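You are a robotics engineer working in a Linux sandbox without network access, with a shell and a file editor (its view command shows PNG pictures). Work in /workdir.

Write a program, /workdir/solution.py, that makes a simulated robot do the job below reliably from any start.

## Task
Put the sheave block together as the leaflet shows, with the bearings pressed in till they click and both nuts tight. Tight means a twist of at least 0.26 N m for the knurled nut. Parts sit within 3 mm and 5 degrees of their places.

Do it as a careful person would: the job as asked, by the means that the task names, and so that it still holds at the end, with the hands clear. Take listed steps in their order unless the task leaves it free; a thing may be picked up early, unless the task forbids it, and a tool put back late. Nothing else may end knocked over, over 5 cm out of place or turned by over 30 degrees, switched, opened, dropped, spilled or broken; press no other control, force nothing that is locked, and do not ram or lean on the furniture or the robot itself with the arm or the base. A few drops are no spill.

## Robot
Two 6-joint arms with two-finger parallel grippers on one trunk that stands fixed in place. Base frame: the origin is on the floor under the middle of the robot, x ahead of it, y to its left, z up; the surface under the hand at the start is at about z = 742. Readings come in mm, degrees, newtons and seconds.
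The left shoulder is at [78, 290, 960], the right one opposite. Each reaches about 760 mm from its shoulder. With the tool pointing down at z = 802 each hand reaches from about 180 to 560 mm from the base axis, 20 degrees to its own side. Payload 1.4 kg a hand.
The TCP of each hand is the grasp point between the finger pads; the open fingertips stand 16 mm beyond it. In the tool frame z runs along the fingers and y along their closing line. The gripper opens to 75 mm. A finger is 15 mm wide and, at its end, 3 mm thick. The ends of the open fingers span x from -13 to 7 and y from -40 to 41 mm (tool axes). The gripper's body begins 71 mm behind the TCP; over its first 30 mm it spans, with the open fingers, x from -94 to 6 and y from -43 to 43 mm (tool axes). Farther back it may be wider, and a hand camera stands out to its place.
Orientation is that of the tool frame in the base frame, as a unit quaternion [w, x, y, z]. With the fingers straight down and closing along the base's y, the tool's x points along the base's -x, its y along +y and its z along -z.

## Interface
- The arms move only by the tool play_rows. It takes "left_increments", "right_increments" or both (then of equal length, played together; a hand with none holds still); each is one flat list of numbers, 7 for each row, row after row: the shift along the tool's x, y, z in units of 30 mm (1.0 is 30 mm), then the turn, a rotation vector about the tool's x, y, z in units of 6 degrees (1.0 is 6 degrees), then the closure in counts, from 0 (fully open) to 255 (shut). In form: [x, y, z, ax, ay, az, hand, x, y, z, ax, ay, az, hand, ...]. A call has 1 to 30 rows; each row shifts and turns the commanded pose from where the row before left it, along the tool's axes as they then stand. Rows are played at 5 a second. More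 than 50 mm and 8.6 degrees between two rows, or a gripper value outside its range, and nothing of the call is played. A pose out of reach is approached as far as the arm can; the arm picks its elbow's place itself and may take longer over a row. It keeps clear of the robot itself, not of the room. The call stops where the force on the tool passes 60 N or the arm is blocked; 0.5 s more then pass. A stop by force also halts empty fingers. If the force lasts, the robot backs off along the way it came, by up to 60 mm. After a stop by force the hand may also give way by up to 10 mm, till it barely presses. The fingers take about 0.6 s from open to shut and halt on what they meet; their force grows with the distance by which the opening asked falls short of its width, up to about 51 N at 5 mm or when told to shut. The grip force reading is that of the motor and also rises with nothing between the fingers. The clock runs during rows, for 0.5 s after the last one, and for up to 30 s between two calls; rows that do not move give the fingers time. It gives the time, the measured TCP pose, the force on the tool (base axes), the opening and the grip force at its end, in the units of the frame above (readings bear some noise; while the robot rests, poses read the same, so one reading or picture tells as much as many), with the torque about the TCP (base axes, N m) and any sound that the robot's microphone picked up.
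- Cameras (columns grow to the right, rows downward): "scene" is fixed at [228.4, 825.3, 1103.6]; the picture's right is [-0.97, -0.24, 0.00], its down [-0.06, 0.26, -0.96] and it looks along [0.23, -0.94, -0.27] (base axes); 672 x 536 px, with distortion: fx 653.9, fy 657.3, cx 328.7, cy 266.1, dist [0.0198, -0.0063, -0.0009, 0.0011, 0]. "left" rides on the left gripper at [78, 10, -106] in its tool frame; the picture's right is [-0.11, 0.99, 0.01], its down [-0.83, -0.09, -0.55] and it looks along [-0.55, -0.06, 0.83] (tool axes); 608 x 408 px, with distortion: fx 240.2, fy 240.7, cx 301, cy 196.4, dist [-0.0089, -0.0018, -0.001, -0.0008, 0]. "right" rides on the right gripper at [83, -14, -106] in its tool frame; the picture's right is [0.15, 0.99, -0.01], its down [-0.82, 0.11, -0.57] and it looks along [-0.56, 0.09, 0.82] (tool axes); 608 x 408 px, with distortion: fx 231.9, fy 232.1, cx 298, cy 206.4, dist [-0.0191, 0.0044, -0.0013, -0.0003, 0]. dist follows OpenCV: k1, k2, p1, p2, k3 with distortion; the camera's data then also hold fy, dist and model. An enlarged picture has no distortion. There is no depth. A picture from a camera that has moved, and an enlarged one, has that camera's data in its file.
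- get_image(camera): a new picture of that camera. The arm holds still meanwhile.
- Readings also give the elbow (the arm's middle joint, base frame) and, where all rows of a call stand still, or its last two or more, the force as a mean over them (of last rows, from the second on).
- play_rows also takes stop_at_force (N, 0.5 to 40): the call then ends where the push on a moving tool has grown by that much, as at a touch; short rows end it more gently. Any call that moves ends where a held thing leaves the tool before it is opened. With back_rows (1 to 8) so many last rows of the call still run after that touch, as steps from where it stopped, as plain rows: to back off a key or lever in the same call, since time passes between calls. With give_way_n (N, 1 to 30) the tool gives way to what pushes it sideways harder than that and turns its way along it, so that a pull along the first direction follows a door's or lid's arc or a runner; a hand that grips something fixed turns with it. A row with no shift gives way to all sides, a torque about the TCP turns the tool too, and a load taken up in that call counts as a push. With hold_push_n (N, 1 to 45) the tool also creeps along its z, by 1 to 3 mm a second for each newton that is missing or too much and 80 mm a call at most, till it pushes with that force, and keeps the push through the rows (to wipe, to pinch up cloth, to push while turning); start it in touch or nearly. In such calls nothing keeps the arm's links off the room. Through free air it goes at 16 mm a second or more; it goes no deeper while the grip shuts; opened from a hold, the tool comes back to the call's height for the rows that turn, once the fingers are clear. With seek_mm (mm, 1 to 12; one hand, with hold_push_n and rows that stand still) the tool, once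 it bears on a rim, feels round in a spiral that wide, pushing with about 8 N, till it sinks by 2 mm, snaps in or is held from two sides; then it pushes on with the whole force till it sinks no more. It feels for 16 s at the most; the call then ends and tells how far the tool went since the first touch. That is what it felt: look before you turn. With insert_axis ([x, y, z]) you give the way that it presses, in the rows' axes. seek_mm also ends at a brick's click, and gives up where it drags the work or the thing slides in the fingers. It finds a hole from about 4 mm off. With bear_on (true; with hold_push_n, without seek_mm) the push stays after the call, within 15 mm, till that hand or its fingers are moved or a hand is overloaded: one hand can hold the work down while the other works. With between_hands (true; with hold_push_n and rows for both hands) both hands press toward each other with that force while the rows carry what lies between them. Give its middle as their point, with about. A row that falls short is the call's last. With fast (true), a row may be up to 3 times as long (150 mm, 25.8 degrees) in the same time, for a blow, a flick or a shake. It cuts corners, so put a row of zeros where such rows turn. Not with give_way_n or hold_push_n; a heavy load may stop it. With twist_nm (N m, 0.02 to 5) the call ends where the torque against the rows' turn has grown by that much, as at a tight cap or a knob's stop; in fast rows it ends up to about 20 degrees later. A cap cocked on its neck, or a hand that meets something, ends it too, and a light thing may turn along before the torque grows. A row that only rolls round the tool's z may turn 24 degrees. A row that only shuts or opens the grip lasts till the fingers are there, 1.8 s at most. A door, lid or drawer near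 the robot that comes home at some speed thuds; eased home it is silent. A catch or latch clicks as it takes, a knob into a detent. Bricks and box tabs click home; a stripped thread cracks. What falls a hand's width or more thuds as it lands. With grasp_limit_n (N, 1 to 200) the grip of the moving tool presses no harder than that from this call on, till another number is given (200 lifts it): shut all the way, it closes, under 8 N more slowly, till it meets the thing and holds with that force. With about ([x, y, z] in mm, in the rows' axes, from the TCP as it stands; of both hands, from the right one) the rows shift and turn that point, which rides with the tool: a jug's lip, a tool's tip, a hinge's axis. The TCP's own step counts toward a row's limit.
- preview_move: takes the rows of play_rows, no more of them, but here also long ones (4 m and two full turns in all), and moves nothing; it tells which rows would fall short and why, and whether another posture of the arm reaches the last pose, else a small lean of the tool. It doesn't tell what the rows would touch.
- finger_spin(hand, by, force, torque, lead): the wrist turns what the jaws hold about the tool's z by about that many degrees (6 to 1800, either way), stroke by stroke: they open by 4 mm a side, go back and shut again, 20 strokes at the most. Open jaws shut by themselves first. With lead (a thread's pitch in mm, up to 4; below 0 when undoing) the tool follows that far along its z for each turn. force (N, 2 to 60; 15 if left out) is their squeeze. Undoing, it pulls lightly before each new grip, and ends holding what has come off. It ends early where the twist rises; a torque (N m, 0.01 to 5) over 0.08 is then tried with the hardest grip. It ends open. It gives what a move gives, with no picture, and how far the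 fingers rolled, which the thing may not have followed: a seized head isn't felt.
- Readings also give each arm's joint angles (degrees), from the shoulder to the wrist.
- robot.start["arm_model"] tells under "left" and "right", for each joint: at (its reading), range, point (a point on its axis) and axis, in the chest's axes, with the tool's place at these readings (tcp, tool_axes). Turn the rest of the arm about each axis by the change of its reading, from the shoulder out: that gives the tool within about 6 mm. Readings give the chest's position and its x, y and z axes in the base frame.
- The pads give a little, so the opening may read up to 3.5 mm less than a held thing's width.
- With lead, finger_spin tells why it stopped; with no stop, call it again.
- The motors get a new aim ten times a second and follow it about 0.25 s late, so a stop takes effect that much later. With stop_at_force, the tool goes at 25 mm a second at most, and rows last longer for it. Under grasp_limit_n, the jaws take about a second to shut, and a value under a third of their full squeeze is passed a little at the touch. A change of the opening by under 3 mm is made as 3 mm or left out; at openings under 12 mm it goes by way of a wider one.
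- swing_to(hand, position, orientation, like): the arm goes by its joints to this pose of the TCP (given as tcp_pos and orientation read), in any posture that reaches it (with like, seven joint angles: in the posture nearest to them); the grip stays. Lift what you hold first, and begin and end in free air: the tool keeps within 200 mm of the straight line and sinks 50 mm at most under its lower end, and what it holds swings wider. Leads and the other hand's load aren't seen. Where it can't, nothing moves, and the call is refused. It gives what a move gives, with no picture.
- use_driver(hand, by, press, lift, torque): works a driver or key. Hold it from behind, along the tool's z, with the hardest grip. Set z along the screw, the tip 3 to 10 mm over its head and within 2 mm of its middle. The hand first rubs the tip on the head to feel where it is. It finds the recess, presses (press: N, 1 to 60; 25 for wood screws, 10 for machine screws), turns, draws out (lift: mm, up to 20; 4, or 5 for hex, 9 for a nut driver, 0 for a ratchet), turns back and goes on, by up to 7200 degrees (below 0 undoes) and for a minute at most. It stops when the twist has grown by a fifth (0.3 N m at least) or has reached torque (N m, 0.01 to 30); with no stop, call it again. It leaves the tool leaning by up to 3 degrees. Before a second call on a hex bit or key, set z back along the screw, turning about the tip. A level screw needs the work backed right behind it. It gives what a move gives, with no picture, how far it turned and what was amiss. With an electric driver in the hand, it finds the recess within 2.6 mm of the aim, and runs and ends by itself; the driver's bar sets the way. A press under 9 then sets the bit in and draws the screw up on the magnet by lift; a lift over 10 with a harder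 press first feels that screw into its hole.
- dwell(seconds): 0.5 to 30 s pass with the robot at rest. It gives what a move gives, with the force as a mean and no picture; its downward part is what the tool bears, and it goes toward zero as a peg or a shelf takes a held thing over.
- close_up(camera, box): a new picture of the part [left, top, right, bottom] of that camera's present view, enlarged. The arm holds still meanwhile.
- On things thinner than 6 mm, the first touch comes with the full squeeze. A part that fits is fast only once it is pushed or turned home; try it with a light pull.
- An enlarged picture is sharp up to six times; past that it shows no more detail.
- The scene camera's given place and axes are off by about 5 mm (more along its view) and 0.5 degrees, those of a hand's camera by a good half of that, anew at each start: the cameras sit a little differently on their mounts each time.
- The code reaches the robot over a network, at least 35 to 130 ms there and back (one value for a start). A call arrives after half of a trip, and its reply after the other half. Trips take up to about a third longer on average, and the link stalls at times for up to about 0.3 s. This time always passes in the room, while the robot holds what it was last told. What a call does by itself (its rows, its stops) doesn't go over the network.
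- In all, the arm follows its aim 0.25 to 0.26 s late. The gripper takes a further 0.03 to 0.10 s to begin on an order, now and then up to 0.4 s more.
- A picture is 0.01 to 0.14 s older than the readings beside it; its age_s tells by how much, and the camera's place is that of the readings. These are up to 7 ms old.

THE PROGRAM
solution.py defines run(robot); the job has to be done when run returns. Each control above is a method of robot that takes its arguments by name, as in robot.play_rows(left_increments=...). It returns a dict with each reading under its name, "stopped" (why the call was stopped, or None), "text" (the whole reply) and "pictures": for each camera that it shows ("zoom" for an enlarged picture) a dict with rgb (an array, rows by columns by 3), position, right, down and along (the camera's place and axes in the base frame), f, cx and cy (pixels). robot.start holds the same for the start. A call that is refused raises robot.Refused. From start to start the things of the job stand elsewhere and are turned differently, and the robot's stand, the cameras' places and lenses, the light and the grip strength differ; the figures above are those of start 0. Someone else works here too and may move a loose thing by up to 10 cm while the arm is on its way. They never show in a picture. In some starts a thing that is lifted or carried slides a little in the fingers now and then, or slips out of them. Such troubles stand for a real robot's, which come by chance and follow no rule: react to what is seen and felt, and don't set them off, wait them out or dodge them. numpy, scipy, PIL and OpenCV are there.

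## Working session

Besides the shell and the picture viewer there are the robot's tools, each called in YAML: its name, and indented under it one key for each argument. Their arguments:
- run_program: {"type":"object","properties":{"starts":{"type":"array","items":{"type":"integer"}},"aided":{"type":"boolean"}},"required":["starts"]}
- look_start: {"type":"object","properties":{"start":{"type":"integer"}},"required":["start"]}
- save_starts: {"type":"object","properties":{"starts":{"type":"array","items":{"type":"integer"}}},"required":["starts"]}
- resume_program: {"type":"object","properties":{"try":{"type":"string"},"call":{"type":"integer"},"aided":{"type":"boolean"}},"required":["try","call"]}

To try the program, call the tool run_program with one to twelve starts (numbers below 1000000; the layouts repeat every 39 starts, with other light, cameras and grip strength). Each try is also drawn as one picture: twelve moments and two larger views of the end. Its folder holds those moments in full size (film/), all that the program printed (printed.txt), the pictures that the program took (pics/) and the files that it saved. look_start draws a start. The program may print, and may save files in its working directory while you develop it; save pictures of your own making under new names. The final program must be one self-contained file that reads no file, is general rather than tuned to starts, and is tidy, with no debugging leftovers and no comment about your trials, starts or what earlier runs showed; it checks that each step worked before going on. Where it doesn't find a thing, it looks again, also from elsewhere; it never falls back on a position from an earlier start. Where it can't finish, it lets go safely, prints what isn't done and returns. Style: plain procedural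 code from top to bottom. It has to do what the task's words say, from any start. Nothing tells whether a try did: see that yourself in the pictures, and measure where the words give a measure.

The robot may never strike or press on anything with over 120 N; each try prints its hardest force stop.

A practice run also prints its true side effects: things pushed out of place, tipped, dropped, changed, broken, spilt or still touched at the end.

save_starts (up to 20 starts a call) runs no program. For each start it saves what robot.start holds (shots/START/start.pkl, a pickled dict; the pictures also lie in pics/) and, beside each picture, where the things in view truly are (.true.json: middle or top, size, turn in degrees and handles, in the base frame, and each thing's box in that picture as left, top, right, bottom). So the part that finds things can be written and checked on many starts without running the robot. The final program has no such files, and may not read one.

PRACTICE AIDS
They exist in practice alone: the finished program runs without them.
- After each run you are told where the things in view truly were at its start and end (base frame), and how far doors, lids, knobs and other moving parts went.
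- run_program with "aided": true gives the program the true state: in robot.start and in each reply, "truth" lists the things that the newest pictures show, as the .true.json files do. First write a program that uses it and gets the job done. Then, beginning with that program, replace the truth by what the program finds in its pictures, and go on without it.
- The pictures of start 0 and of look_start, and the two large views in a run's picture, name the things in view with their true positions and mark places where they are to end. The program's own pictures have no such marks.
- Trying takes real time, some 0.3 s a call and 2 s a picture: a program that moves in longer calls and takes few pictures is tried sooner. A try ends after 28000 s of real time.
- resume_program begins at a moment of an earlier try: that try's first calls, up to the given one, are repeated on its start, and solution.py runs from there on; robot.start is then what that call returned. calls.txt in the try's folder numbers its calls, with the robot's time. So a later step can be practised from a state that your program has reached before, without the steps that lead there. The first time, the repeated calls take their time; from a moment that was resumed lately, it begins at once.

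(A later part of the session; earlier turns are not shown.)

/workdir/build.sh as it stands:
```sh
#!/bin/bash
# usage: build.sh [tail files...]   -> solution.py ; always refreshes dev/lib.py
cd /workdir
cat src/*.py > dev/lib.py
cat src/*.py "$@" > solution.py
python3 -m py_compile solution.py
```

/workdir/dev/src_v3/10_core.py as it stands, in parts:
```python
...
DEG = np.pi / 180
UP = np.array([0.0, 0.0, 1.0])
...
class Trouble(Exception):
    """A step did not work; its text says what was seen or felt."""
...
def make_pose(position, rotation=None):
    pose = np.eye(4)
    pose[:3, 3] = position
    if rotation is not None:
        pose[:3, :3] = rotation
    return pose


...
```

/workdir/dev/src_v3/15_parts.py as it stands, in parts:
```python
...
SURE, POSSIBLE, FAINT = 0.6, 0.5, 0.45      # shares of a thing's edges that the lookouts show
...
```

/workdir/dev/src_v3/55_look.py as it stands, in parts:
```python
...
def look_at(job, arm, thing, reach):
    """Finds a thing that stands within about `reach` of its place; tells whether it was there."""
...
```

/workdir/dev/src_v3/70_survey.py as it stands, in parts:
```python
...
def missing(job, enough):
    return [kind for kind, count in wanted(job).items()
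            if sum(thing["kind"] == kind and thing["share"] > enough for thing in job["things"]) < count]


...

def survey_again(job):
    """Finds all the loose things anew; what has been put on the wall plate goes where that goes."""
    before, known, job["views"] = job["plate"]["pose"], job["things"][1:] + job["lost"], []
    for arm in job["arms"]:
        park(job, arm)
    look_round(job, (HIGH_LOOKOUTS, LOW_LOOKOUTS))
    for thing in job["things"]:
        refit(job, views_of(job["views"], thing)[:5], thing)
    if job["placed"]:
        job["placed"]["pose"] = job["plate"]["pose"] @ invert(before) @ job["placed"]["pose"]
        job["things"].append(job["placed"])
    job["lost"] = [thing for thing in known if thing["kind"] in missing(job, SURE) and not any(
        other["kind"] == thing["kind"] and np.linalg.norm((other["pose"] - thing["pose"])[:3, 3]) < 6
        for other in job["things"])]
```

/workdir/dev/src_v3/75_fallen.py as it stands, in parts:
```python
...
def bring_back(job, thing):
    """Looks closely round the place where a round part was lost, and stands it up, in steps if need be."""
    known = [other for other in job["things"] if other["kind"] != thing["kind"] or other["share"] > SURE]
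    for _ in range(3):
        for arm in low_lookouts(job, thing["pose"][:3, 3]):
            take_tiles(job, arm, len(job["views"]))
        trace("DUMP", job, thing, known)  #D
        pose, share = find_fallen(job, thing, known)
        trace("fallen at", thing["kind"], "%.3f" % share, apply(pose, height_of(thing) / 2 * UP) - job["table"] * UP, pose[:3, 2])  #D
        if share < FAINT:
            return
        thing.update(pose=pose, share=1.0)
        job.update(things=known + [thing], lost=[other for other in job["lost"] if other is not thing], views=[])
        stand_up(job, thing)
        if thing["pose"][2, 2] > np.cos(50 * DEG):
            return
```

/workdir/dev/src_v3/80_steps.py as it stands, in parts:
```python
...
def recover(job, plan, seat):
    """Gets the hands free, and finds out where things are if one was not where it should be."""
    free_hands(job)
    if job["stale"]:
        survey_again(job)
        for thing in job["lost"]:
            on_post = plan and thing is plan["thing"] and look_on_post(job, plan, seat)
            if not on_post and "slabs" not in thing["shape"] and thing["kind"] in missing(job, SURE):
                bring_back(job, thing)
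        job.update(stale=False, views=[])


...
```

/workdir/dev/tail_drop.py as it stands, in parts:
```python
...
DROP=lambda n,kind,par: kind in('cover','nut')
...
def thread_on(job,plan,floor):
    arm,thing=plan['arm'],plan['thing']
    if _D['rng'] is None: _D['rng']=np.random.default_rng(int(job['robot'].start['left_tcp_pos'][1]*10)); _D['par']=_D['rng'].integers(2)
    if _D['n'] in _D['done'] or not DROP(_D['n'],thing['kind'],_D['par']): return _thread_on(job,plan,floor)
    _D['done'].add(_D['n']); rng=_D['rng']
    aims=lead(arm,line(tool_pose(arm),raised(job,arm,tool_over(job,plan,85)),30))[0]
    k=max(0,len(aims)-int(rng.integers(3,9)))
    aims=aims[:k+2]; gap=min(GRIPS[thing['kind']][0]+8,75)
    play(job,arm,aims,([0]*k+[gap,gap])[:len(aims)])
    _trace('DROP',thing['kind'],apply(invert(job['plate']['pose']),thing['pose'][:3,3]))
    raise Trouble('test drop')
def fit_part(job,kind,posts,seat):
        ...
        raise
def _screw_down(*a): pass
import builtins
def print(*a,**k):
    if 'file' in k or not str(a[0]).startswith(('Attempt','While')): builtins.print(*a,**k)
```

View /workdir/v/b.png

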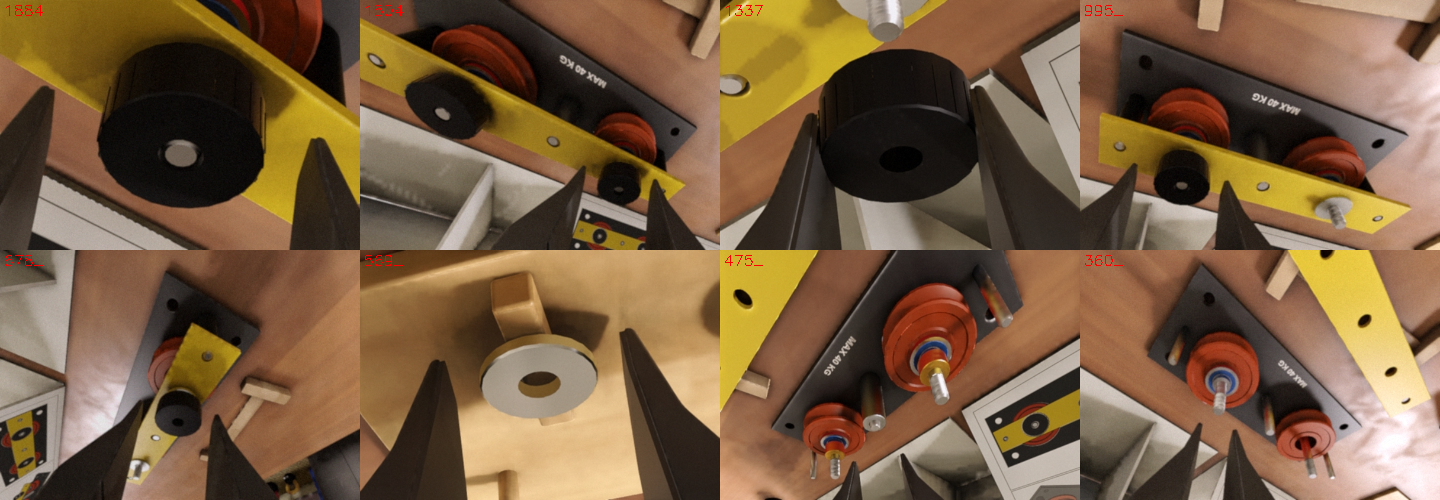

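run_program:
  starts: [1017,1018,1019,1020,1021,1022,1023,1024]

```text
start 1017: the program ran to its end; ended at 1474 s after 1200 calls; force stops 0; side effects: none; picture: runs/050_start1017/film.png
truly, at the start (base frame, mm): pulley wall plate middle [571.0, -38.0, 776.0], turned -84.0 degrees; cover plate middle [423.0, -19.0, 753.0], turned 101.0 degrees; steel pillar middle [400.0, 149.0, 762.0], turned 148.0 degrees; brass spacer middle [653.0, -330.0, 744.0], turned -84.0 degrees; brass spacer middle [565.0, -290.0, 744.0], turned 140.0 degrees; pulley sheave middle [619.0, -212.0, 748.0], turned -35.0 degrees; keeper roller middle [433.0, 378.0, 762.0], turned 67.0 degrees; thick washer middle [522.0, 302.0, 757.0], turned 72.0 degrees; brass spacer middle [545.0, 155.0, 744.0], turned 155.0 degrees; brass spacer middle [468.0, 91.0, 744.0], turned 139.0 degrees; pulley sheave middle [569.0, -386.0, 748.0], turned 24.0 degrees; keeper roller middle [617.0, 127.0, 762.0], turned -61.0 degrees; thick washer middle [510.0, 243.0, 757.0], turned 116.0 degrees; flanged bearing middle [469.0, -200.0, 747.0], turned -86.0 degrees; knurled nut middle [452.0, -272.0, 746.0], turned -132.0 degrees; flanged bearing middle [364.0, -23.0, 747.0], turned 126.0 degrees
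truly, at the end (base frame, mm): pulley wall plate middle [570.0, -38.0, 776.0], turned -84.0 degrees; cover plate middle [571.0, -38.0, 793.0], turned 96.0 degrees; steel pillar middle [570.0, -37.0, 768.0], turned 121.0 degrees; pulley sheave middle [564.0, 16.0, 764.0], turned 7.0 degrees; keeper roller middle [560.0, 55.0, 768.0], turned 31.0 degrees; thick washer middle [576.0, -91.0, 796.0], turned 48.0 degrees; brass spacer middle [564.0, 16.0, 750.0], turned 160.0 degrees; brass spacer middle [564.0, 16.0, 785.0], turned 131.0 degrees; pulley sheave middle [576.0, -91.0, 764.0], turned 97.0 degrees; keeper roller middle [580.0, -131.0, 768.0], turned -117.0 degrees; thick washer middle [565.0, 16.0, 796.0], turned 105.0 degrees; flanged bearing middle [576.0, -91.0, 772.0], turned -66.0 degrees; knurled nut middle [576.0, -91.0, 805.0], turned -114.0 degrees; flanged bearing middle [564.0, 16.0, 772.0], turned 145.0 degrees; knurled nut middle [564.0, 16.0, 805.0], turned 149.0 degrees; leaflet middle [437.0, 716.0, 872.0], turned 91.0 degrees
The sheave block is together: both bearings clicked and both nuts are tight.

start 1018: the program ran to its end; ended at 1852 s after 1742 calls; force stops 0; side effects: none; picture: runs/050_start1018/film.png
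truly, at the start (base frame, mm): pulley wall plate middle [448.0, -403.0, 773.0], turned -70.0 degrees; cover plate middle [323.0, -405.0, 751.0], turned 92.0 degrees; steel pillar middle [259.0, -359.0, 760.0], turned -1.0 degrees; brass spacer middle [411.0, 40.0, 742.0], turned -83.0 degrees; brass spacer middle [455.0, -575.0, 742.0], turned 108.0 degrees; pulley sheave middle [425.0, -824.0, 746.0], turned 169.0 degrees; keeper roller middle [365.0, -216.0, 759.0], turned -58.0 degrees; thick washer middle [457.0, -107.0, 754.0], turned -111.0 degrees; brass spacer middle [374.0, -594.0, 742.0], turned 94.0 degrees; brass spacer middle [509.0, -369.0, 742.0], turned 149.0 degrees; pulley sheave middle [456.0, -632.0, 746.0], turned 174.0 degrees; keeper roller middle [429.0, -262.0, 759.0], turned 165.0 degrees; thick washer middle [438.0, -160.0, 754.0], turned 84.0 degrees; flanged bearing middle [323.0, -251.0, 745.0], turned 36.0 degrees; knurled nut middle [335.0, -767.0, 744.0], turned 114.0 degrees; flanged bearing middle [409.0, -580.0, 745.0], turned 75.0 degrees
truly, at the end (base frame, mm): pulley wall plate middle [445.0, -397.0, 773.0], turned -69.0 degrees; cover plate middle [445.0, -397.0, 790.0], turned 111.0 degrees; steel pillar middle [445.0, -397.0, 766.0], turned 53.0 degrees; pulley sheave middle [464.0, -447.0, 762.0], turned -176.0 degrees; keeper roller middle [478.0, -485.0, 765.0], turned -98.0 degrees; pulley sheave middle [426.0, -346.0, 762.0], turned -172.0 degrees; keeper roller middle [412.0, -309.0, 765.0], turned 158.0 degrees; flanged bearing middle [464.0, -447.0, 770.0], turned -27.0 degrees; knurled nut middle [464.0, -448.0, 803.0], turned 153.0 degrees; flanged bearing middle [426.0, -346.0, 770.0], turned 88.0 degrees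; knurled nut middle [426.0, -346.0, 803.0], turned -166.0 degrees; cover rest middle [325.0, -400.0, 743.0], turned -88.0 degrees; leaflet middle [395.0, 314.0, 870.0], turned 91.0 degrees
Attempt 1 at a pillar failed: the right arm stopped: stopped in row 4 (right hand): the held thing left the tool; the commanded pose is now the measured one.
The sheave block is together: both bearings clicked and both nuts are tight.

start 1019: the program ran to its end; ended at 1560 s after 1280 calls; force stops 0; side effects: none; picture: runs/050_start1019/film.png
truly, at the start (base frame, mm): pulley wall plate middle [576.0, -39.0, 777.0], turned -99.0 degrees; cover plate middle [440.0, 7.0, 755.0], turned 101.0 degrees; steel pillar middle [388.0, 335.0, 764.0], turned -77.0 degrees; brass spacer middle [521.0, 142.0, 746.0], turned 89.0 degrees; brass spacer middle [511.0, -314.0, 746.0], turned -15.0 degrees; pulley sheave middle [507.0, -380.0, 750.0], turned -46.0 degrees; keeper roller middle [509.0, 43.0, 763.0], turned -12.0 degrees; thick washer middle [548.0, 334.0, 758.0], turned -115.0 degrees; brass spacer middle [632.0, 117.0, 746.0], turned -39.0 degrees; brass spacer middle [405.0, 169.0, 746.0], turned -3.0 degrees; pulley sheave middle [568.0, -250.0, 750.0], turned -59.0 degrees; keeper roller middle [378.0, 120.0, 763.0], turned 126.0 degrees; thick washer middle [524.0, 276.0, 758.0], turned -111.0 degrees; flanged bearing middle [466.0, 194.0, 749.0], turned 165.0 degrees; knurled nut middle [560.0, 105.0, 748.0], turned 123.0 degrees; flanged bearing middle [487.0, -261.0, 749.0], turned 143.0 degrees
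truly, at the end (base frame, mm): pulley wall plate middle [556.0, -59.0, 777.0], turned -95.0 degrees; cover plate middle [556.0, -59.0, 794.0], turned 85.0 degrees; steel pillar middle [556.0, -58.0, 770.0], turned -68.0 degrees; brass spacer middle [561.0, -5.0, 752.0], turned 85.0 degrees; pulley sheave middle [551.0, -112.0, 766.0], turned 17.0 degrees; keeper roller middle [565.0, 35.0, 769.0], turned -10.0 degrees; thick washer middle [551.0, -112.0, 798.0], turned -141.0 degrees; brass spacer middle [561.0, -5.0, 787.0], turned -47.0 degrees; brass spacer middle [551.0, -112.0, 787.0], turned -10.0 degrees; pulley sheave middle [561.0, -5.0, 766.0], turned -9.0 degrees; keeper roller middle [547.0, -152.0, 769.0], turned 88.0 degrees; thick washer middle [561.0, -5.0, 798.0], turned -141.0 degrees; flanged bearing middle [561.0, -5.0, 774.0], turned 157.0 degrees; knurled nut middle [561.0, -5.0, 807.0], turned 114.0 degrees; knurled nut middle [551.0, -112.0, 807.0], turned 16.0 degrees
While pressing a bearing in, the right arm stopped: stopped in row 12 (right hand): the arm was blocked; the commanded pose is now the measured one.
The sheave block is together: both bearings clicked and both nuts are tight.

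start 1020: the program ran to its end; ended at 1393 s after 1229 calls; force stops 0; side effects: none; picture: runs/050_start1020/film.png
truly, at the start (base frame, mm): pulley wall plate middle [473.0, 131.0, 781.0], turned -80.0 degrees; cover plate middle [326.0, 70.0, 758.0], turned 95.0 degrees; steel pillar middle [308.0, 340.0, 767.0], turned 107.0 degrees; brass spacer middle [388.0, 71.0, 749.0], turned -16.0 degrees; brass spacer middle [514.0, -231.0, 749.0], turned 84.0 degrees; pulley sheave middle [473.0, -175.0, 753.0], turned -96.0 degrees; keeper roller middle [383.0, 202.0, 767.0], turned -28.0 degrees; thick washer middle [430.0, 417.0, 762.0], turned 103.0 degrees; brass spacer middle [419.0, -299.0, 749.0], turned 85.0 degrees; brass spacer middle [530.0, 255.0, 749.0], turned -74.0 degrees; pulley sheave middle [518.0, -61.0, 753.0], turned -1.0 degrees; keeper roller middle [376.0, 393.0, 767.0], turned -17.0 degrees; thick washer middle [447.0, 359.0, 762.0], turned -79.0 degrees; flanged bearing middle [412.0, 36.0, 752.0], turned -11.0 degrees; knurled nut middle [396.0, 325.0, 751.0], turned -150.0 degrees; flanged bearing middle [369.0, -122.0, 752.0], turned -133.0 degrees
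truly, at the end (base frame, mm): pulley wall plate middle [471.0, 136.0, 781.0], turned -80.0 degrees; cover plate middle [471.0, 136.0, 798.0], turned 101.0 degrees; steel pillar middle [471.0, 136.0, 773.0], turned 106.0 degrees; brass spacer middle [461.0, 189.0, 755.0], turned 14.0 degrees; brass spacer middle [461.0, 189.0, 790.0], turned 135.0 degrees; pulley sheave middle [481.0, 83.0, 769.0], turned -40.0 degrees; keeper roller middle [488.0, 43.0, 773.0], turned -44.0 degrees; thick washer middle [481.0, 83.0, 801.0], turned 88.0 degrees; brass spacer middle [481.0, 82.0, 790.0], turned 125.0 degrees; brass spacer middle [481.0, 82.0, 755.0], turned -105.0 degrees; keeper roller middle [454.0, 228.0, 773.0], turned -44.0 degrees; thick washer middle [461.0, 189.0, 801.0], turned -84.0 degrees; flanged bearing middle [461.0, 189.0, 777.0], turned 12.0 degrees; knurled nut middle [481.0, 83.0, 810.0], turned 176.0 degrees; flanged bearing middle [481.0, 83.0, 777.0], turned -116.0 degrees; knurled nut middle [461.0, 189.0, 810.0], turned -52.0 degrees
Attempt 1 at a sheave failed: the right arm stopped: stopped in row 5 (right hand): the held thing left the tool; the commanded pose is now the measured one.
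The sheave block is together: both bearings clicked and both nuts are tight.

start 1021: the program ran to its end; ended at 902 s after 841 calls; force stops 0; side effects: none; picture: runs/050_start1021/film.png
truly, at the start (base frame, mm): pulley wall plate middle [528.0, -78.0, 769.0], turned -103.0 degrees; cover plate middle [381.0, -153.0, 747.0], turned 93.0 degrees; steel pillar middle [461.0, 96.0, 756.0], turned 38.0 degrees; brass spacer middle [469.0, 58.0, 738.0], turned -138.0 degrees; brass spacer middle [363.0, -450.0, 738.0], turned -178.0 degrees; pulley sheave middle [573.0, -279.0, 742.0], turned 168.0 degrees; keeper roller middle [388.0, 266.0, 755.0], turned -38.0 degrees; thick washer middle [549.0, 218.0, 750.0], turned -85.0 degrees; brass spacer middle [471.0, 240.0, 738.0], turned 56.0 degrees; brass spacer middle [596.0, -102.0, 738.0], turned 109.0 degrees; pulley sheave middle [406.0, -349.0, 742.0], turned -58.0 degrees; keeper roller middle [416.0, 117.0, 755.0], turned -78.0 degrees; thick washer middle [544.0, 154.0, 750.0], turned -91.0 degrees; flanged bearing middle [539.0, -325.0, 741.0], turned 173.0 degrees; knurled nut middle [491.0, -449.0, 740.0], turned -157.0 degrees; flanged bearing middle [445.0, 6.0, 741.0], turned -40.0 degrees
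truly, at the end (base frame, mm): pulley wall plate middle [502.0, -101.0, 769.0], turned -99.0 degrees; cover plate middle [381.0, -153.0, 747.0], turned 93.0 degrees; steel pillar middle [461.0, 96.0, 756.0], turned 38.0 degrees; brass spacer middle [469.0, 58.0, 738.0], turned -138.0 degrees; brass spacer middle [493.0, -154.0, 744.0], turned -147.0 degrees; pulley sheave middle [510.0, -48.0, 758.0], turned -142.0 degrees; keeper roller middle [388.0, 266.0, 755.0], turned -38.0 degrees; thick washer middle [549.0, 218.0, 750.0], turned -85.0 degrees; brass spacer middle [471.0, 240.0, 738.0], turned 56.0 degrees; brass spacer middle [510.0, -48.0, 744.0], turned 129.0 degrees; pulley sheave middle [467.0, -222.0, 746.0], turned -23.0 degrees; keeper roller middle [416.0, 117.0, 755.0], turned -78.0 degrees; thick washer middle [544.0, 154.0, 750.0], turned -91.0 degrees; flanged bearing middle [539.0, -325.0, 741.0], turned 173.0 degrees; knurled nut middle [491.0, -449.0, 740.0], turned -157.0 degrees; flanged bearing middle [445.0, 6.0, 741.0], turned -40.0 degrees
Attempt 1 at a sheave failed: the right arm stopped: stopped in row 8 (right hand): the held thing left the tool; the commanded pose is now the measured one.
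Attempt 1 at a sheave failed: the sheave is not where it was.
Attempt 2 at a sheave failed: the sheave is not where it was.
Attempt 3 at a sheave failed: the sheave is not where it was.
Attempt 4 at a sheave failed: the sheave is not where it was.
Attempt 5 at a sheave failed: the sheave is not where it was.
Attempt 6 at a sheave failed: the sheave is not where it was.
Attempt 7 at a sheave failed: the sheave is not where it was.
Attempt 8 at a sheave failed: the sheave is not where it was.
Not finished, as a sheave could not be fitted in 8 attempts. Still to be fitted: 1 x sheave, 2 x bearing, 2 x spacer, 1 x pillar, 2 x roller, 1 x cover, 2 x washer, 2 x nut.

start 1022: the program ran to its end; ended at 1755 s after 1593 calls; force stops 0; side effects: none; picture: runs/050_start1022/film.png
truly, at the start (base frame, mm): pulley wall plate middle [502.0, 99.0, 780.0], turned -75.0 degrees; cover plate middle [343.0, 8.0, 758.0], turned 96.0 degrees; steel pillar middle [386.0, 175.0, 766.0], turned -75.0 degrees; brass spacer middle [424.0, 9.0, 749.0], turned 96.0 degrees; brass spacer middle [331.0, -122.0, 749.0], turned -56.0 degrees; pulley sheave middle [375.0, -277.0, 753.0], turned 82.0 degrees; keeper roller middle [353.0, 230.0, 766.0], turned -95.0 degrees; thick washer middle [422.0, 337.0, 761.0], turned -33.0 degrees; brass spacer middle [414.0, -348.0, 749.0], turned -164.0 degrees; brass spacer middle [285.0, 151.0, 749.0], turned -137.0 degrees; pulley sheave middle [403.0, -164.0, 753.0], turned -62.0 degrees; keeper roller middle [331.0, 348.0, 766.0], turned 72.0 degrees; thick washer middle [448.0, 279.0, 761.0], turned -59.0 degrees; flanged bearing middle [343.0, 405.0, 752.0], turned 158.0 degrees; knurled nut middle [292.0, -60.0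, 751.0], turned 26.0 degrees; flanged bearing middle [413.0, -62.0, 752.0], turned 114.0 degrees
truly, at the end (base frame, mm): pulley wall plate middle [495.0, 103.0, 780.0], turned -80.0 degrees; cover plate middle [494.0, 103.0, 797.0], turned 100.0 degrees; steel pillar middle [495.0, 103.0, 772.0], turned -83.0 degrees; brass spacer middle [485.0, 155.0, 755.0], turned 112.0 degrees; brass spacer middle [505.0, 49.0, 755.0], turned -2.0 degrees; pulley sheave middle [505.0, 49.0, 769.0], turned -149.0 degrees; keeper roller middle [478.0, 195.0, 772.0], turned -100.0 degrees; thick washer middle [485.0, 156.0, 800.0], turned -33.0 degrees; brass spacer middle [505.0, 49.0, 790.0], turned -112.0 degrees; brass spacer middle [485.0, 155.0, 790.0], turned -96.0 degrees; pulley sheave middle [485.0, 156.0, 769.0], turned -62.0 degrees; keeper roller middle [512.0, 10.0, 772.0], turned -46.0 degrees; thick washer middle [504.0, 50.0, 800.0], turned -60.0 degrees; knurled nut middle [485.0, 156.0, 809.0], turned 59.0 degrees; flanged bearing middle [505.0, 49.0, 777.0], turned 117.0 degrees; knurled nut middle [505.0, 50.0, 809.0], turned -91.0 degrees
The sheave block is together: both bearings clicked and both nuts are tight.

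start 1023: the program ran to its end; ended at 1497 s after 1289 calls; force stops 0; side effects: none; picture: runs/050_start1023/film.png
truly, at the start (base frame, mm): pulley wall plate middle [503.0, 30.0, 784.0], turned -93.0 degrees; cover plate middle [362.0, 88.0, 762.0], turned 88.0 degrees; steel pillar middle [421.0, 130.0, 771.0], turned -87.0 degrees; brass spacer middle [475.0, 460.0, 753.0], turned -45.0 degrees; brass spacer middle [349.0, 417.0, 753.0], turned 69.0 degrees; pulley sheave middle [279.0, -284.0, 757.0], turned -117.0 degrees; keeper roller middle [513.0, 352.0, 779.0], turned 82.0 degrees; thick washer middle [439.0, 346.0, 766.0], turned -109.0 degrees; brass spacer middle [535.0, 421.0, 753.0], turned 95.0 degrees; brass spacer middle [306.0, 298.0, 753.0], turned -92.0 degrees; pulley sheave middle [419.0, -191.0, 757.0], turned 18.0 degrees; keeper roller middle [375.0, 322.0, 771.0], turned -91.0 degrees; thick washer middle [445.0, 284.0, 766.0], turned -106.0 degrees; flanged bearing middle [342.0, -159.0, 756.0], turned -126.0 degrees; knurled nut middle [405.0, -24.0, 755.0], turned 82.0 degrees; flanged bearing middle [409.0, 65.0, 756.0], turned -89.0 degrees
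truly, at the end (base frame, mm): pulley wall plate middle [503.0, 31.0, 784.0], turned -93.0 degrees; cover plate middle [503.0, 31.0, 801.0], turned 87.0 degrees; steel pillar middle [503.0, 30.0, 777.0], turned -94.0 degrees; pulley sheave middle [506.0, 85.0, 773.0], turned -123.0 degrees; keeper roller middle [498.0, -63.0, 777.0], turned 44.0 degrees; thick washer middle [499.0, -23.0, 805.0], turned -141.0 degrees; brass spacer middle [506.0, 85.0, 759.0], turned 64.0 degrees; pulley sheave middle [500.0, -23.0, 773.0], turned 52.0 degrees; keeper roller middle [508.0, 125.0, 777.0], turned -118.0 degrees; thick washer middle [506.0, 84.0, 805.0], turned -120.0 degrees; flanged bearing middle [500.0, -23.0, 781.0], turned -123.0 degrees; knurled nut middle [506.0, 85.0, 814.0], turned 95.0 degrees; flanged bearing middle [506.0, 85.0, 781.0], turned -90.0 degrees; knurled nut middle [500.0, -23.0, 814.0], turned 40.0 degrees; peg board middle [467.0, 314.0, 758.0], turned -95.0 degrees; air tank middle [565.0, 499.0, 771.0], turned 93.0 degrees
While pressing a bearing in, the right arm stopped: stopped in row 12 (right hand): the arm was blocked; the commanded pose is now the measured one.
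The sheave block is together: both bearings clicked and both nuts are tight.

start 1024: the program ran to its end; ended at 1622 s after 1364 calls; force stops 0; side effects: none; picture: runs/050_start1024/film.png
truly, at the start (base frame, mm): pulley wall plate middle [543.0, -27.0, 775.0], turned -84.0 degrees; cover plate middle [394.0, -23.0, 753.0], turned 95.0 degrees; steel pillar middle [353.0, 132.0, 762.0], turned -122.0 degrees; brass spacer middle [417.0, 217.0, 744.0], turned -167.0 degrees; brass spacer middle [469.0, 42.0, 744.0], turned -140.0 degrees; pulley sheave middle [457.0, -426.0, 748.0], turned -60.0 degrees; keeper roller middle [485.0, -148.0, 761.0], turned 124.0 degrees; thick washer middle [509.0, 255.0, 756.0], turned -72.0 degrees; brass spacer middle [368.0, 119.0, 744.0], turned -59.0 degrees; brass spacer middle [440.0, 172.0, 744.0], turned -14.0 degrees; pulley sheave middle [485.0, -302.0, 748.0], turned -16.0 degrees; keeper roller middle [463.0, 103.0, 761.0], turned 34.0 degrees; thick washer middle [510.0, 197.0, 756.0], turned -89.0 degrees; flanged bearing middle [382.0, -190.0, 747.0], turned 49.0 degrees; knurled nut middle [450.0, -249.0, 746.0], turned 179.0 degrees; flanged bearing middle [565.0, -318.0, 747.0], turned 88.0 degrees
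truly, at the end (base frame, mm): pulley wall plate middle [543.0, -27.0, 775.0], turned -84.0 degrees; cover plate middle [543.0, -27.0, 792.0], turned 96.0 degrees; steel pillar middle [543.0, -26.0, 768.0], turned -149.0 degrees; brass spacer middle [537.0, 26.0, 785.0], turned 175.0 degrees; brass spacer middle [548.0, -81.0, 750.0], turned -128.0 degrees; pulley sheave middle [537.0, 27.0, 764.0], turned 12.0 degrees; thick washer middle [538.0, 27.0, 796.0], turned -77.0 degrees; brass spacer middle [548.0, -81.0, 785.0], turned -173.0 degrees; brass spacer middle [537.0, 27.0, 750.0], turned -4.0 degrees; pulley sheave middle [549.0, -81.0, 764.0], turned 40.0 degrees; keeper roller middle [533.0, 67.0, 767.0], turned 33.0 degrees; thick washer middle [549.0, -81.0, 796.0], turned -95.0 degrees; flanged bearing middle [537.0, 27.0, 772.0], turned 80.0 degrees; knurled nut middle [537.0, 27.0, 805.0], turned -154.0 degrees; knurled nut middle [548.0, -81.0, 805.0], turned -109.0 degrees; leaflet middle [441.0, 691.0, 872.0], turned 93.0 degrees
Attempt 1 at a bearing failed: the right arm stopped: stopped in row 6 (right hand): the held thing left the tool; the commanded pose is now the measured one.
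The sheave block is together: both bearings clicked and both nuts are tight.
```

```bash
cd /workdir; cat src/55_look.py; python3 - <<'E'
import glob,cv2,numpy as np
fs=sorted(glob.glob('runs/050_start1021/pics/*.png'),key=lambda f:int(f.split('/')[-1].split('_')[0]))
print(len(fs))
ims=[]
for k in (-1,-2,-3,-4):
    im=cv2.resize(cv2.imread(fs[k]),(360,250)); cv2.putText(im,fs[k].split('/')[-1][:4],(3,15),0,.5,(0,0,255),1); ims.append(im)
cv2.imwrite('v/b.png',np.hstack(ims[:4]))
E
```

```text
# ---------------------------------------------------------------- looking closely
def turned(pose, axis, reach, step):
    return [pose @ make_pose(0, turn(axis, angle)) for angle in grid((reach, step)).ravel()]


def fit_near(job, view, thing, start, reach):
    """The thing's best pose within `reach` of this one; a wide search also tries it level on its rest."""
    level = make_pose((*start[:2, 3], job["table"] + thing["rest"]), turn("z", yaw_of(start)))
    span, poses = (reach, max(1, reach / 12)), [start] + [level] * bool(reach > 9 and abs(level - start)[2, 3] > 2)
    if "slabs" in thing["shape"]:
        poses = [other for pose in poses for other in turned(pose, "z", reach / 75, 0.15)]
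        changes, spread = grid(span, span, 0, 0, 0, (0.075, 0.012)), [20, 20, reach / 5, 0.4 * DEG, 0.4 * DEG, 0.2]
    else:
        changes, spread = grid(span, span, (2, 2), 0, 0, 0), [20, 20, 1.5, 0.1 * DEG, 0.1 * DEG, 0.2]
    return best_fit(view, thing, job["things"] * ("slabs" in thing["shape"] or reach < 9), poses, changes, spread)


def look_at(job, arm, thing, reach):
    """Finds a thing that stands within about `reach` of its place; tells whether it was there."""
    view = zoom_on(job, arm, outline_of(thing), reach + 4)
    fit = fit_near(job, view, thing, thing["pose"], reach)
    if fit[1] < SURE:                       # a poor fit may be a false one
        wide = fit_near(job, view, thing, thing["pose"], 2.4 * reach)
        if "slabs" in thing["shape"]:
            wide = fit_near(job, view, thing, wide[0], 4)
        fit = wide if wide[1] > fit[1] + 0.04 else fit
    trace("look", job, view, thing, *fit)  #D
    if fit[1] > 0.45:
        thing["pose"] = fit[0]
    return fit[1] > 0.45


def must_see(job, arm, thing):
    if not any(look_at(job, arm, thing, reach) for reach in (5, 12)):
        job["stale"] = True
        raise Trouble(f"the {thing['kind']} is not where it was")


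def look_at_held(job, arm):
    """Finds how the held part sits between the fingers."""
    thing = arm["held"]
    if not holds(arm):
        raise Trouble(f"the {thing['kind']} has left the fingers")
    view = zoom_on(job, arm, outline_of(thing), 8)
    roll = (2 if thing["kind"] == "washer" else 0.3) * DEG
    fit = best_fit(view, thing, job["things"], [thing["pose"]], grid((4, 0.5), (1, 0.5), 0, 0, 0, 0),
                   [3, 1, 0.7, roll, 2 * DEG, 0.01])
    if fit[1] < (0.55 if thing["kind"] == "sheave" else 0.68):      # it may have slid or swung far
        wide = best_fit(view, thing, job["things"], turned(thing["pose"], "y", 31 * DEG, 5 * DEG),
                        grid((9, 0.75), (1, 0.5), (6, 0.75), (2 * roll, 2 * DEG), 0, 0), [9, 1, 6, roll, 4 * DEG, 0.01])
        fit = wide if wide[1] > fit[1] + 0.06 else fit
    trace("held", job, view, thing, *fit)  #D
    if fit[1] < 0.45:
        raise Trouble(f"the {thing['kind']} does not sit in the fingers as it was taken")
    thing["pose"], arm["hold"] = fit[0], invert(tool_pose(arm)) @ fit[0]


def height_on_post(job, arm, thing, x, heights=None):
    """The height of a part's foot on its post, which is near one of these heights or else its last one."""
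    if heights is None:
        heights = [thing["pose"][2, 3] - job["plate"]["pose"][2, 3]]
    must_see(job, arm, job["plate"])
    poses = [job["plate"]["pose"] @ make_pose((x, 0, height)) for height in heights]
    view = zoom_on(job, arm, np.vstack([outline_of(dict(thing, pose=pose)) for pose in poses]), 8)
    pose, share = best_fit(view, thing, job["things"], poses, grid((1, 0.5), (1, 0.5), (4, 0.5), 0, 0, 0),
                           [0.4, 0.4, 5, DEG, DEG, 0.01])
    trace("seat", job, view, dict(thing, pose=poses[0]), pose, share)  #D
    if share < 0.4:
        job["stale"], job["placed"] = True, None
        raise Trouble(f"the {thing['kind']} is not on its post")
    height = apply(invert(job["plate"]["pose"]), pose[:3, 3])[2]
    thing["pose"] = job["plate"]["pose"] @ make_pose((x, 0, height))
    return height


546
```

View /workdir/v/b.png

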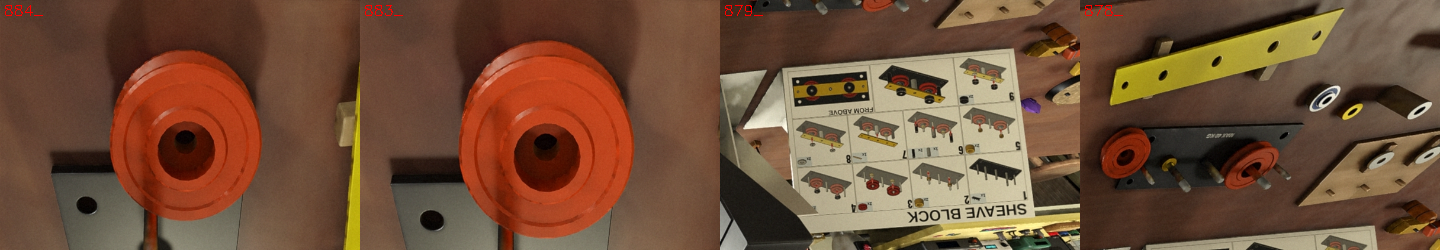

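```bash
cd /workdir; cat > /tmp/ed.py <<'E'
import sys,re; sys.path.insert(0,'dev'); from ed2 import *
sub('src/55_look.py','''    if not any(look_at(job, arm, thing, reach) for reach in (5, 12)):
        job["stale"] = True
''','''    thing["share"] = float(any(look_at(job, arm, thing, reach) for reach in (5, 12)))
    if not thing["share"]:
        job["stale"] = True
''')
sub('src/70_survey.py','''    job["lost"] = [thing for thing in known if thing["kind"] in missing(job, SURE) and not any(
        other["kind"] == thing["kind"] and np.linalg.norm((other["pose"] - thing["pose"])[:3, 3]) < 6
        for other in job["things"])]
''','''    for old, new in product(known, job["things"]):
        if same_place(old, new) and not old["share"]:       # it looks upright only from afar
            new["share"] = 0
    job["lost"] = [old for old in known if old["kind"] in missing(job, SURE)
                   and not any(same_place(old, new) and new["share"] for new in job["things"])]
''')
sub('src/70_survey.py','''def survey_again(job):''','''def same_place(thing, other):
    return other["kind"] == thing["kind"] and np.linalg.norm((other["pose"] - thing["pose"])[:3, 3]) < 6


def survey_again(job):''')
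sub('src/80_steps.py','''        job["stale"] = True
        raise Trouble(f"no hand can take the {kind} to its post")''','''        job["stale"], plan["thing"]["share"] = True, 0
        raise Trouble(f"no hand can take the {kind} to its post")''')
sub('src/80_steps.py','''plan and thing is plan["thing"] and look_on_post''','''plan and thing is plan["thing"] and thing["share"] and look_on_post''')
sub('src/75_fallen.py','''np.cos(50 * DEG):
            return''','''np.cos(50 * DEG):         # it has tipped onto its foot
            thing["pose"] = make_pose((*thing["pose"][:2, 3], job["table"]))
            return''')
E
python3 /tmp/ed.py; grep -n '"share"\]' src/*.py | grep -v "guess\[" | cut -c1-170; sed -n '/^def play/,/^def lead/p' src/10_core.py | head -90
```

```text
src/45_find.py:143:        for guess in sorted(guesses, key=lambda g: -g["share"]):
src/45_find.py:200:    for guess in sorted(guesses, key=lambda g: -g["share"]):
src/55_look.py:34:    thing["share"] = float(any(look_at(job, arm, thing, reach) for reach in (5, 12)))
src/55_look.py:35:    if not thing["share"]:
src/70_survey.py:30:            if sum(thing["kind"] == kind and thing["share"] > enough for thing in job["things"]) < count]
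src/70_survey.py:109:        if same_place(old, new) and not old["share"]:       # it looks upright only from afar
src/70_survey.py:110:            new["share"] = 0
src/70_survey.py:112:                   and not any(same_place(old, new) and new["share"] for new in job["things"])]
src/75_fallen.py:84:        if fits[0]["share"] > SURE:
src/75_fallen.py:89:    return best["pose"], best["share"]
src/75_fallen.py:141:    known = [other for other in job["things"] if other["kind"] != thing["kind"] or other["share"] > SURE]
src/80_steps.py:65:        job["stale"], plan["thing"]["share"] = True, 0
src/80_steps.py:99:            on_post = plan and thing is plan["thing"] and thing["share"] and look_on_post(job, plan, seat)
def play(job, arm, aims, grips=None, **options):
    """Commands these motor angles and openings, one row for each, or more for a long step."""
    rows, last, pose = [], arm["aim"], chain(arm, arm["aim"])[0]
    for aim, grip in zip(aims, grips or [arm["grip"]] * len(aims)):
        step = six_of(invert(pose) @ chain(arm, aim)[0])
        count = max(np.linalg.norm(step[:3]) / 45, np.linalg.norm(step[3:]) / (8.2 * DEG))
        for q in np.linspace(last, aim, 2 + int(count / 3 if options.get("fast") else count))[1:]:
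            before, pose = pose, chain(arm, q)[0]
            row = six_of(invert(before) @ pose) / np.repeat([30, 6 * DEG], 3)
            rows.append((np.r_[row, round(255 * (1 - min(grip, FULL_GAP) / FULL_GAP))], q, grip))
        last = aim
    for first in range(0, len(rows), 30):
        numbers, joints, gaps = zip(*rows[first:first + 30])
        reply = command(job, arm, "play_rows", **{arm["name"] + "_increments": np.ravel(numbers).tolist()}, **options)
        arm["aim"], arm["grip"] = joints[-1], gaps[-1]
        if reply["stopped"] or "out of reach" in reply["text"]:
            swing(job, arm, arm["q"])
            raise Trouble(f"the {arm['name']} arm stopped: {reply['stopped'] or 'out of reach'}")


def shut(job, arm, squeeze):
    """Closes the fingers, with the motors aimed at where they stand so that the hand stays still."""
    play(job, arm, [arm["q"]] * 2, [0, 0], grasp_limit_n=squeeze)


def pushing(arm, point, newtons):
    """How far the motors have to aim past where they stand to press down on this point."""
    return -newtons * jacobian(arm, arm["q"], point)[2] / JOINT_STIFFNESS


def aim_for(arm, pose, way):
    """The motor aims that bring the tool and its load to this pose, each joint coming the given way."""
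    q, weight = joints_for(arm, pose, way), WEIGHTS.get(arm["held"]["kind"], 0) if arm["held"] else 0
    return q + way * arm["lag"] + weight * jacobian(arm, q, apply(pose, PINCH))[2] / JOINT_STIFFNESS


def lead(arm, poses):
```

```bash
cd /workdir; sed -i "s/^DROP=.*/DROP=lambda n,kind,par: kind in('sheave','pillar') or (n+par)%2==0 and kind!='cover'/; s/^def _screw_down/def screw_down/" dev/tail_drop.py; ./build.sh dev/tail_log.py dev/tail_drop.py; cat > dev/drops.sh <<'E'
#!/bin/bash
# summary of the drop tests of a run: dev/drops.sh 046
for f in /workdir/runs/$1_*/dev.txt; do echo; echo -n "== ${f##*start}"; grep -E " (DROP|stand_up|fallen at|TROUBLE|GAVE UP|EXC|nudge) " $f | grep -v "test drop" | awk '$2=="DROP"{printf "\n%s %s:",$1,$3} $2=="fallen"{printf " seen %s %.2f;",$4,$5} $2=="stand_up"{printf " up;"} $2=="TROUBLE"||$2=="GAVE"||$2=="EXC"||$2=="nudge"{printf " [%s]",substr($0,1,70)}' | sed -E 's/ +/ /g; s/TROUBLE //g'; done; echo
E
```

```text
(no output)
```

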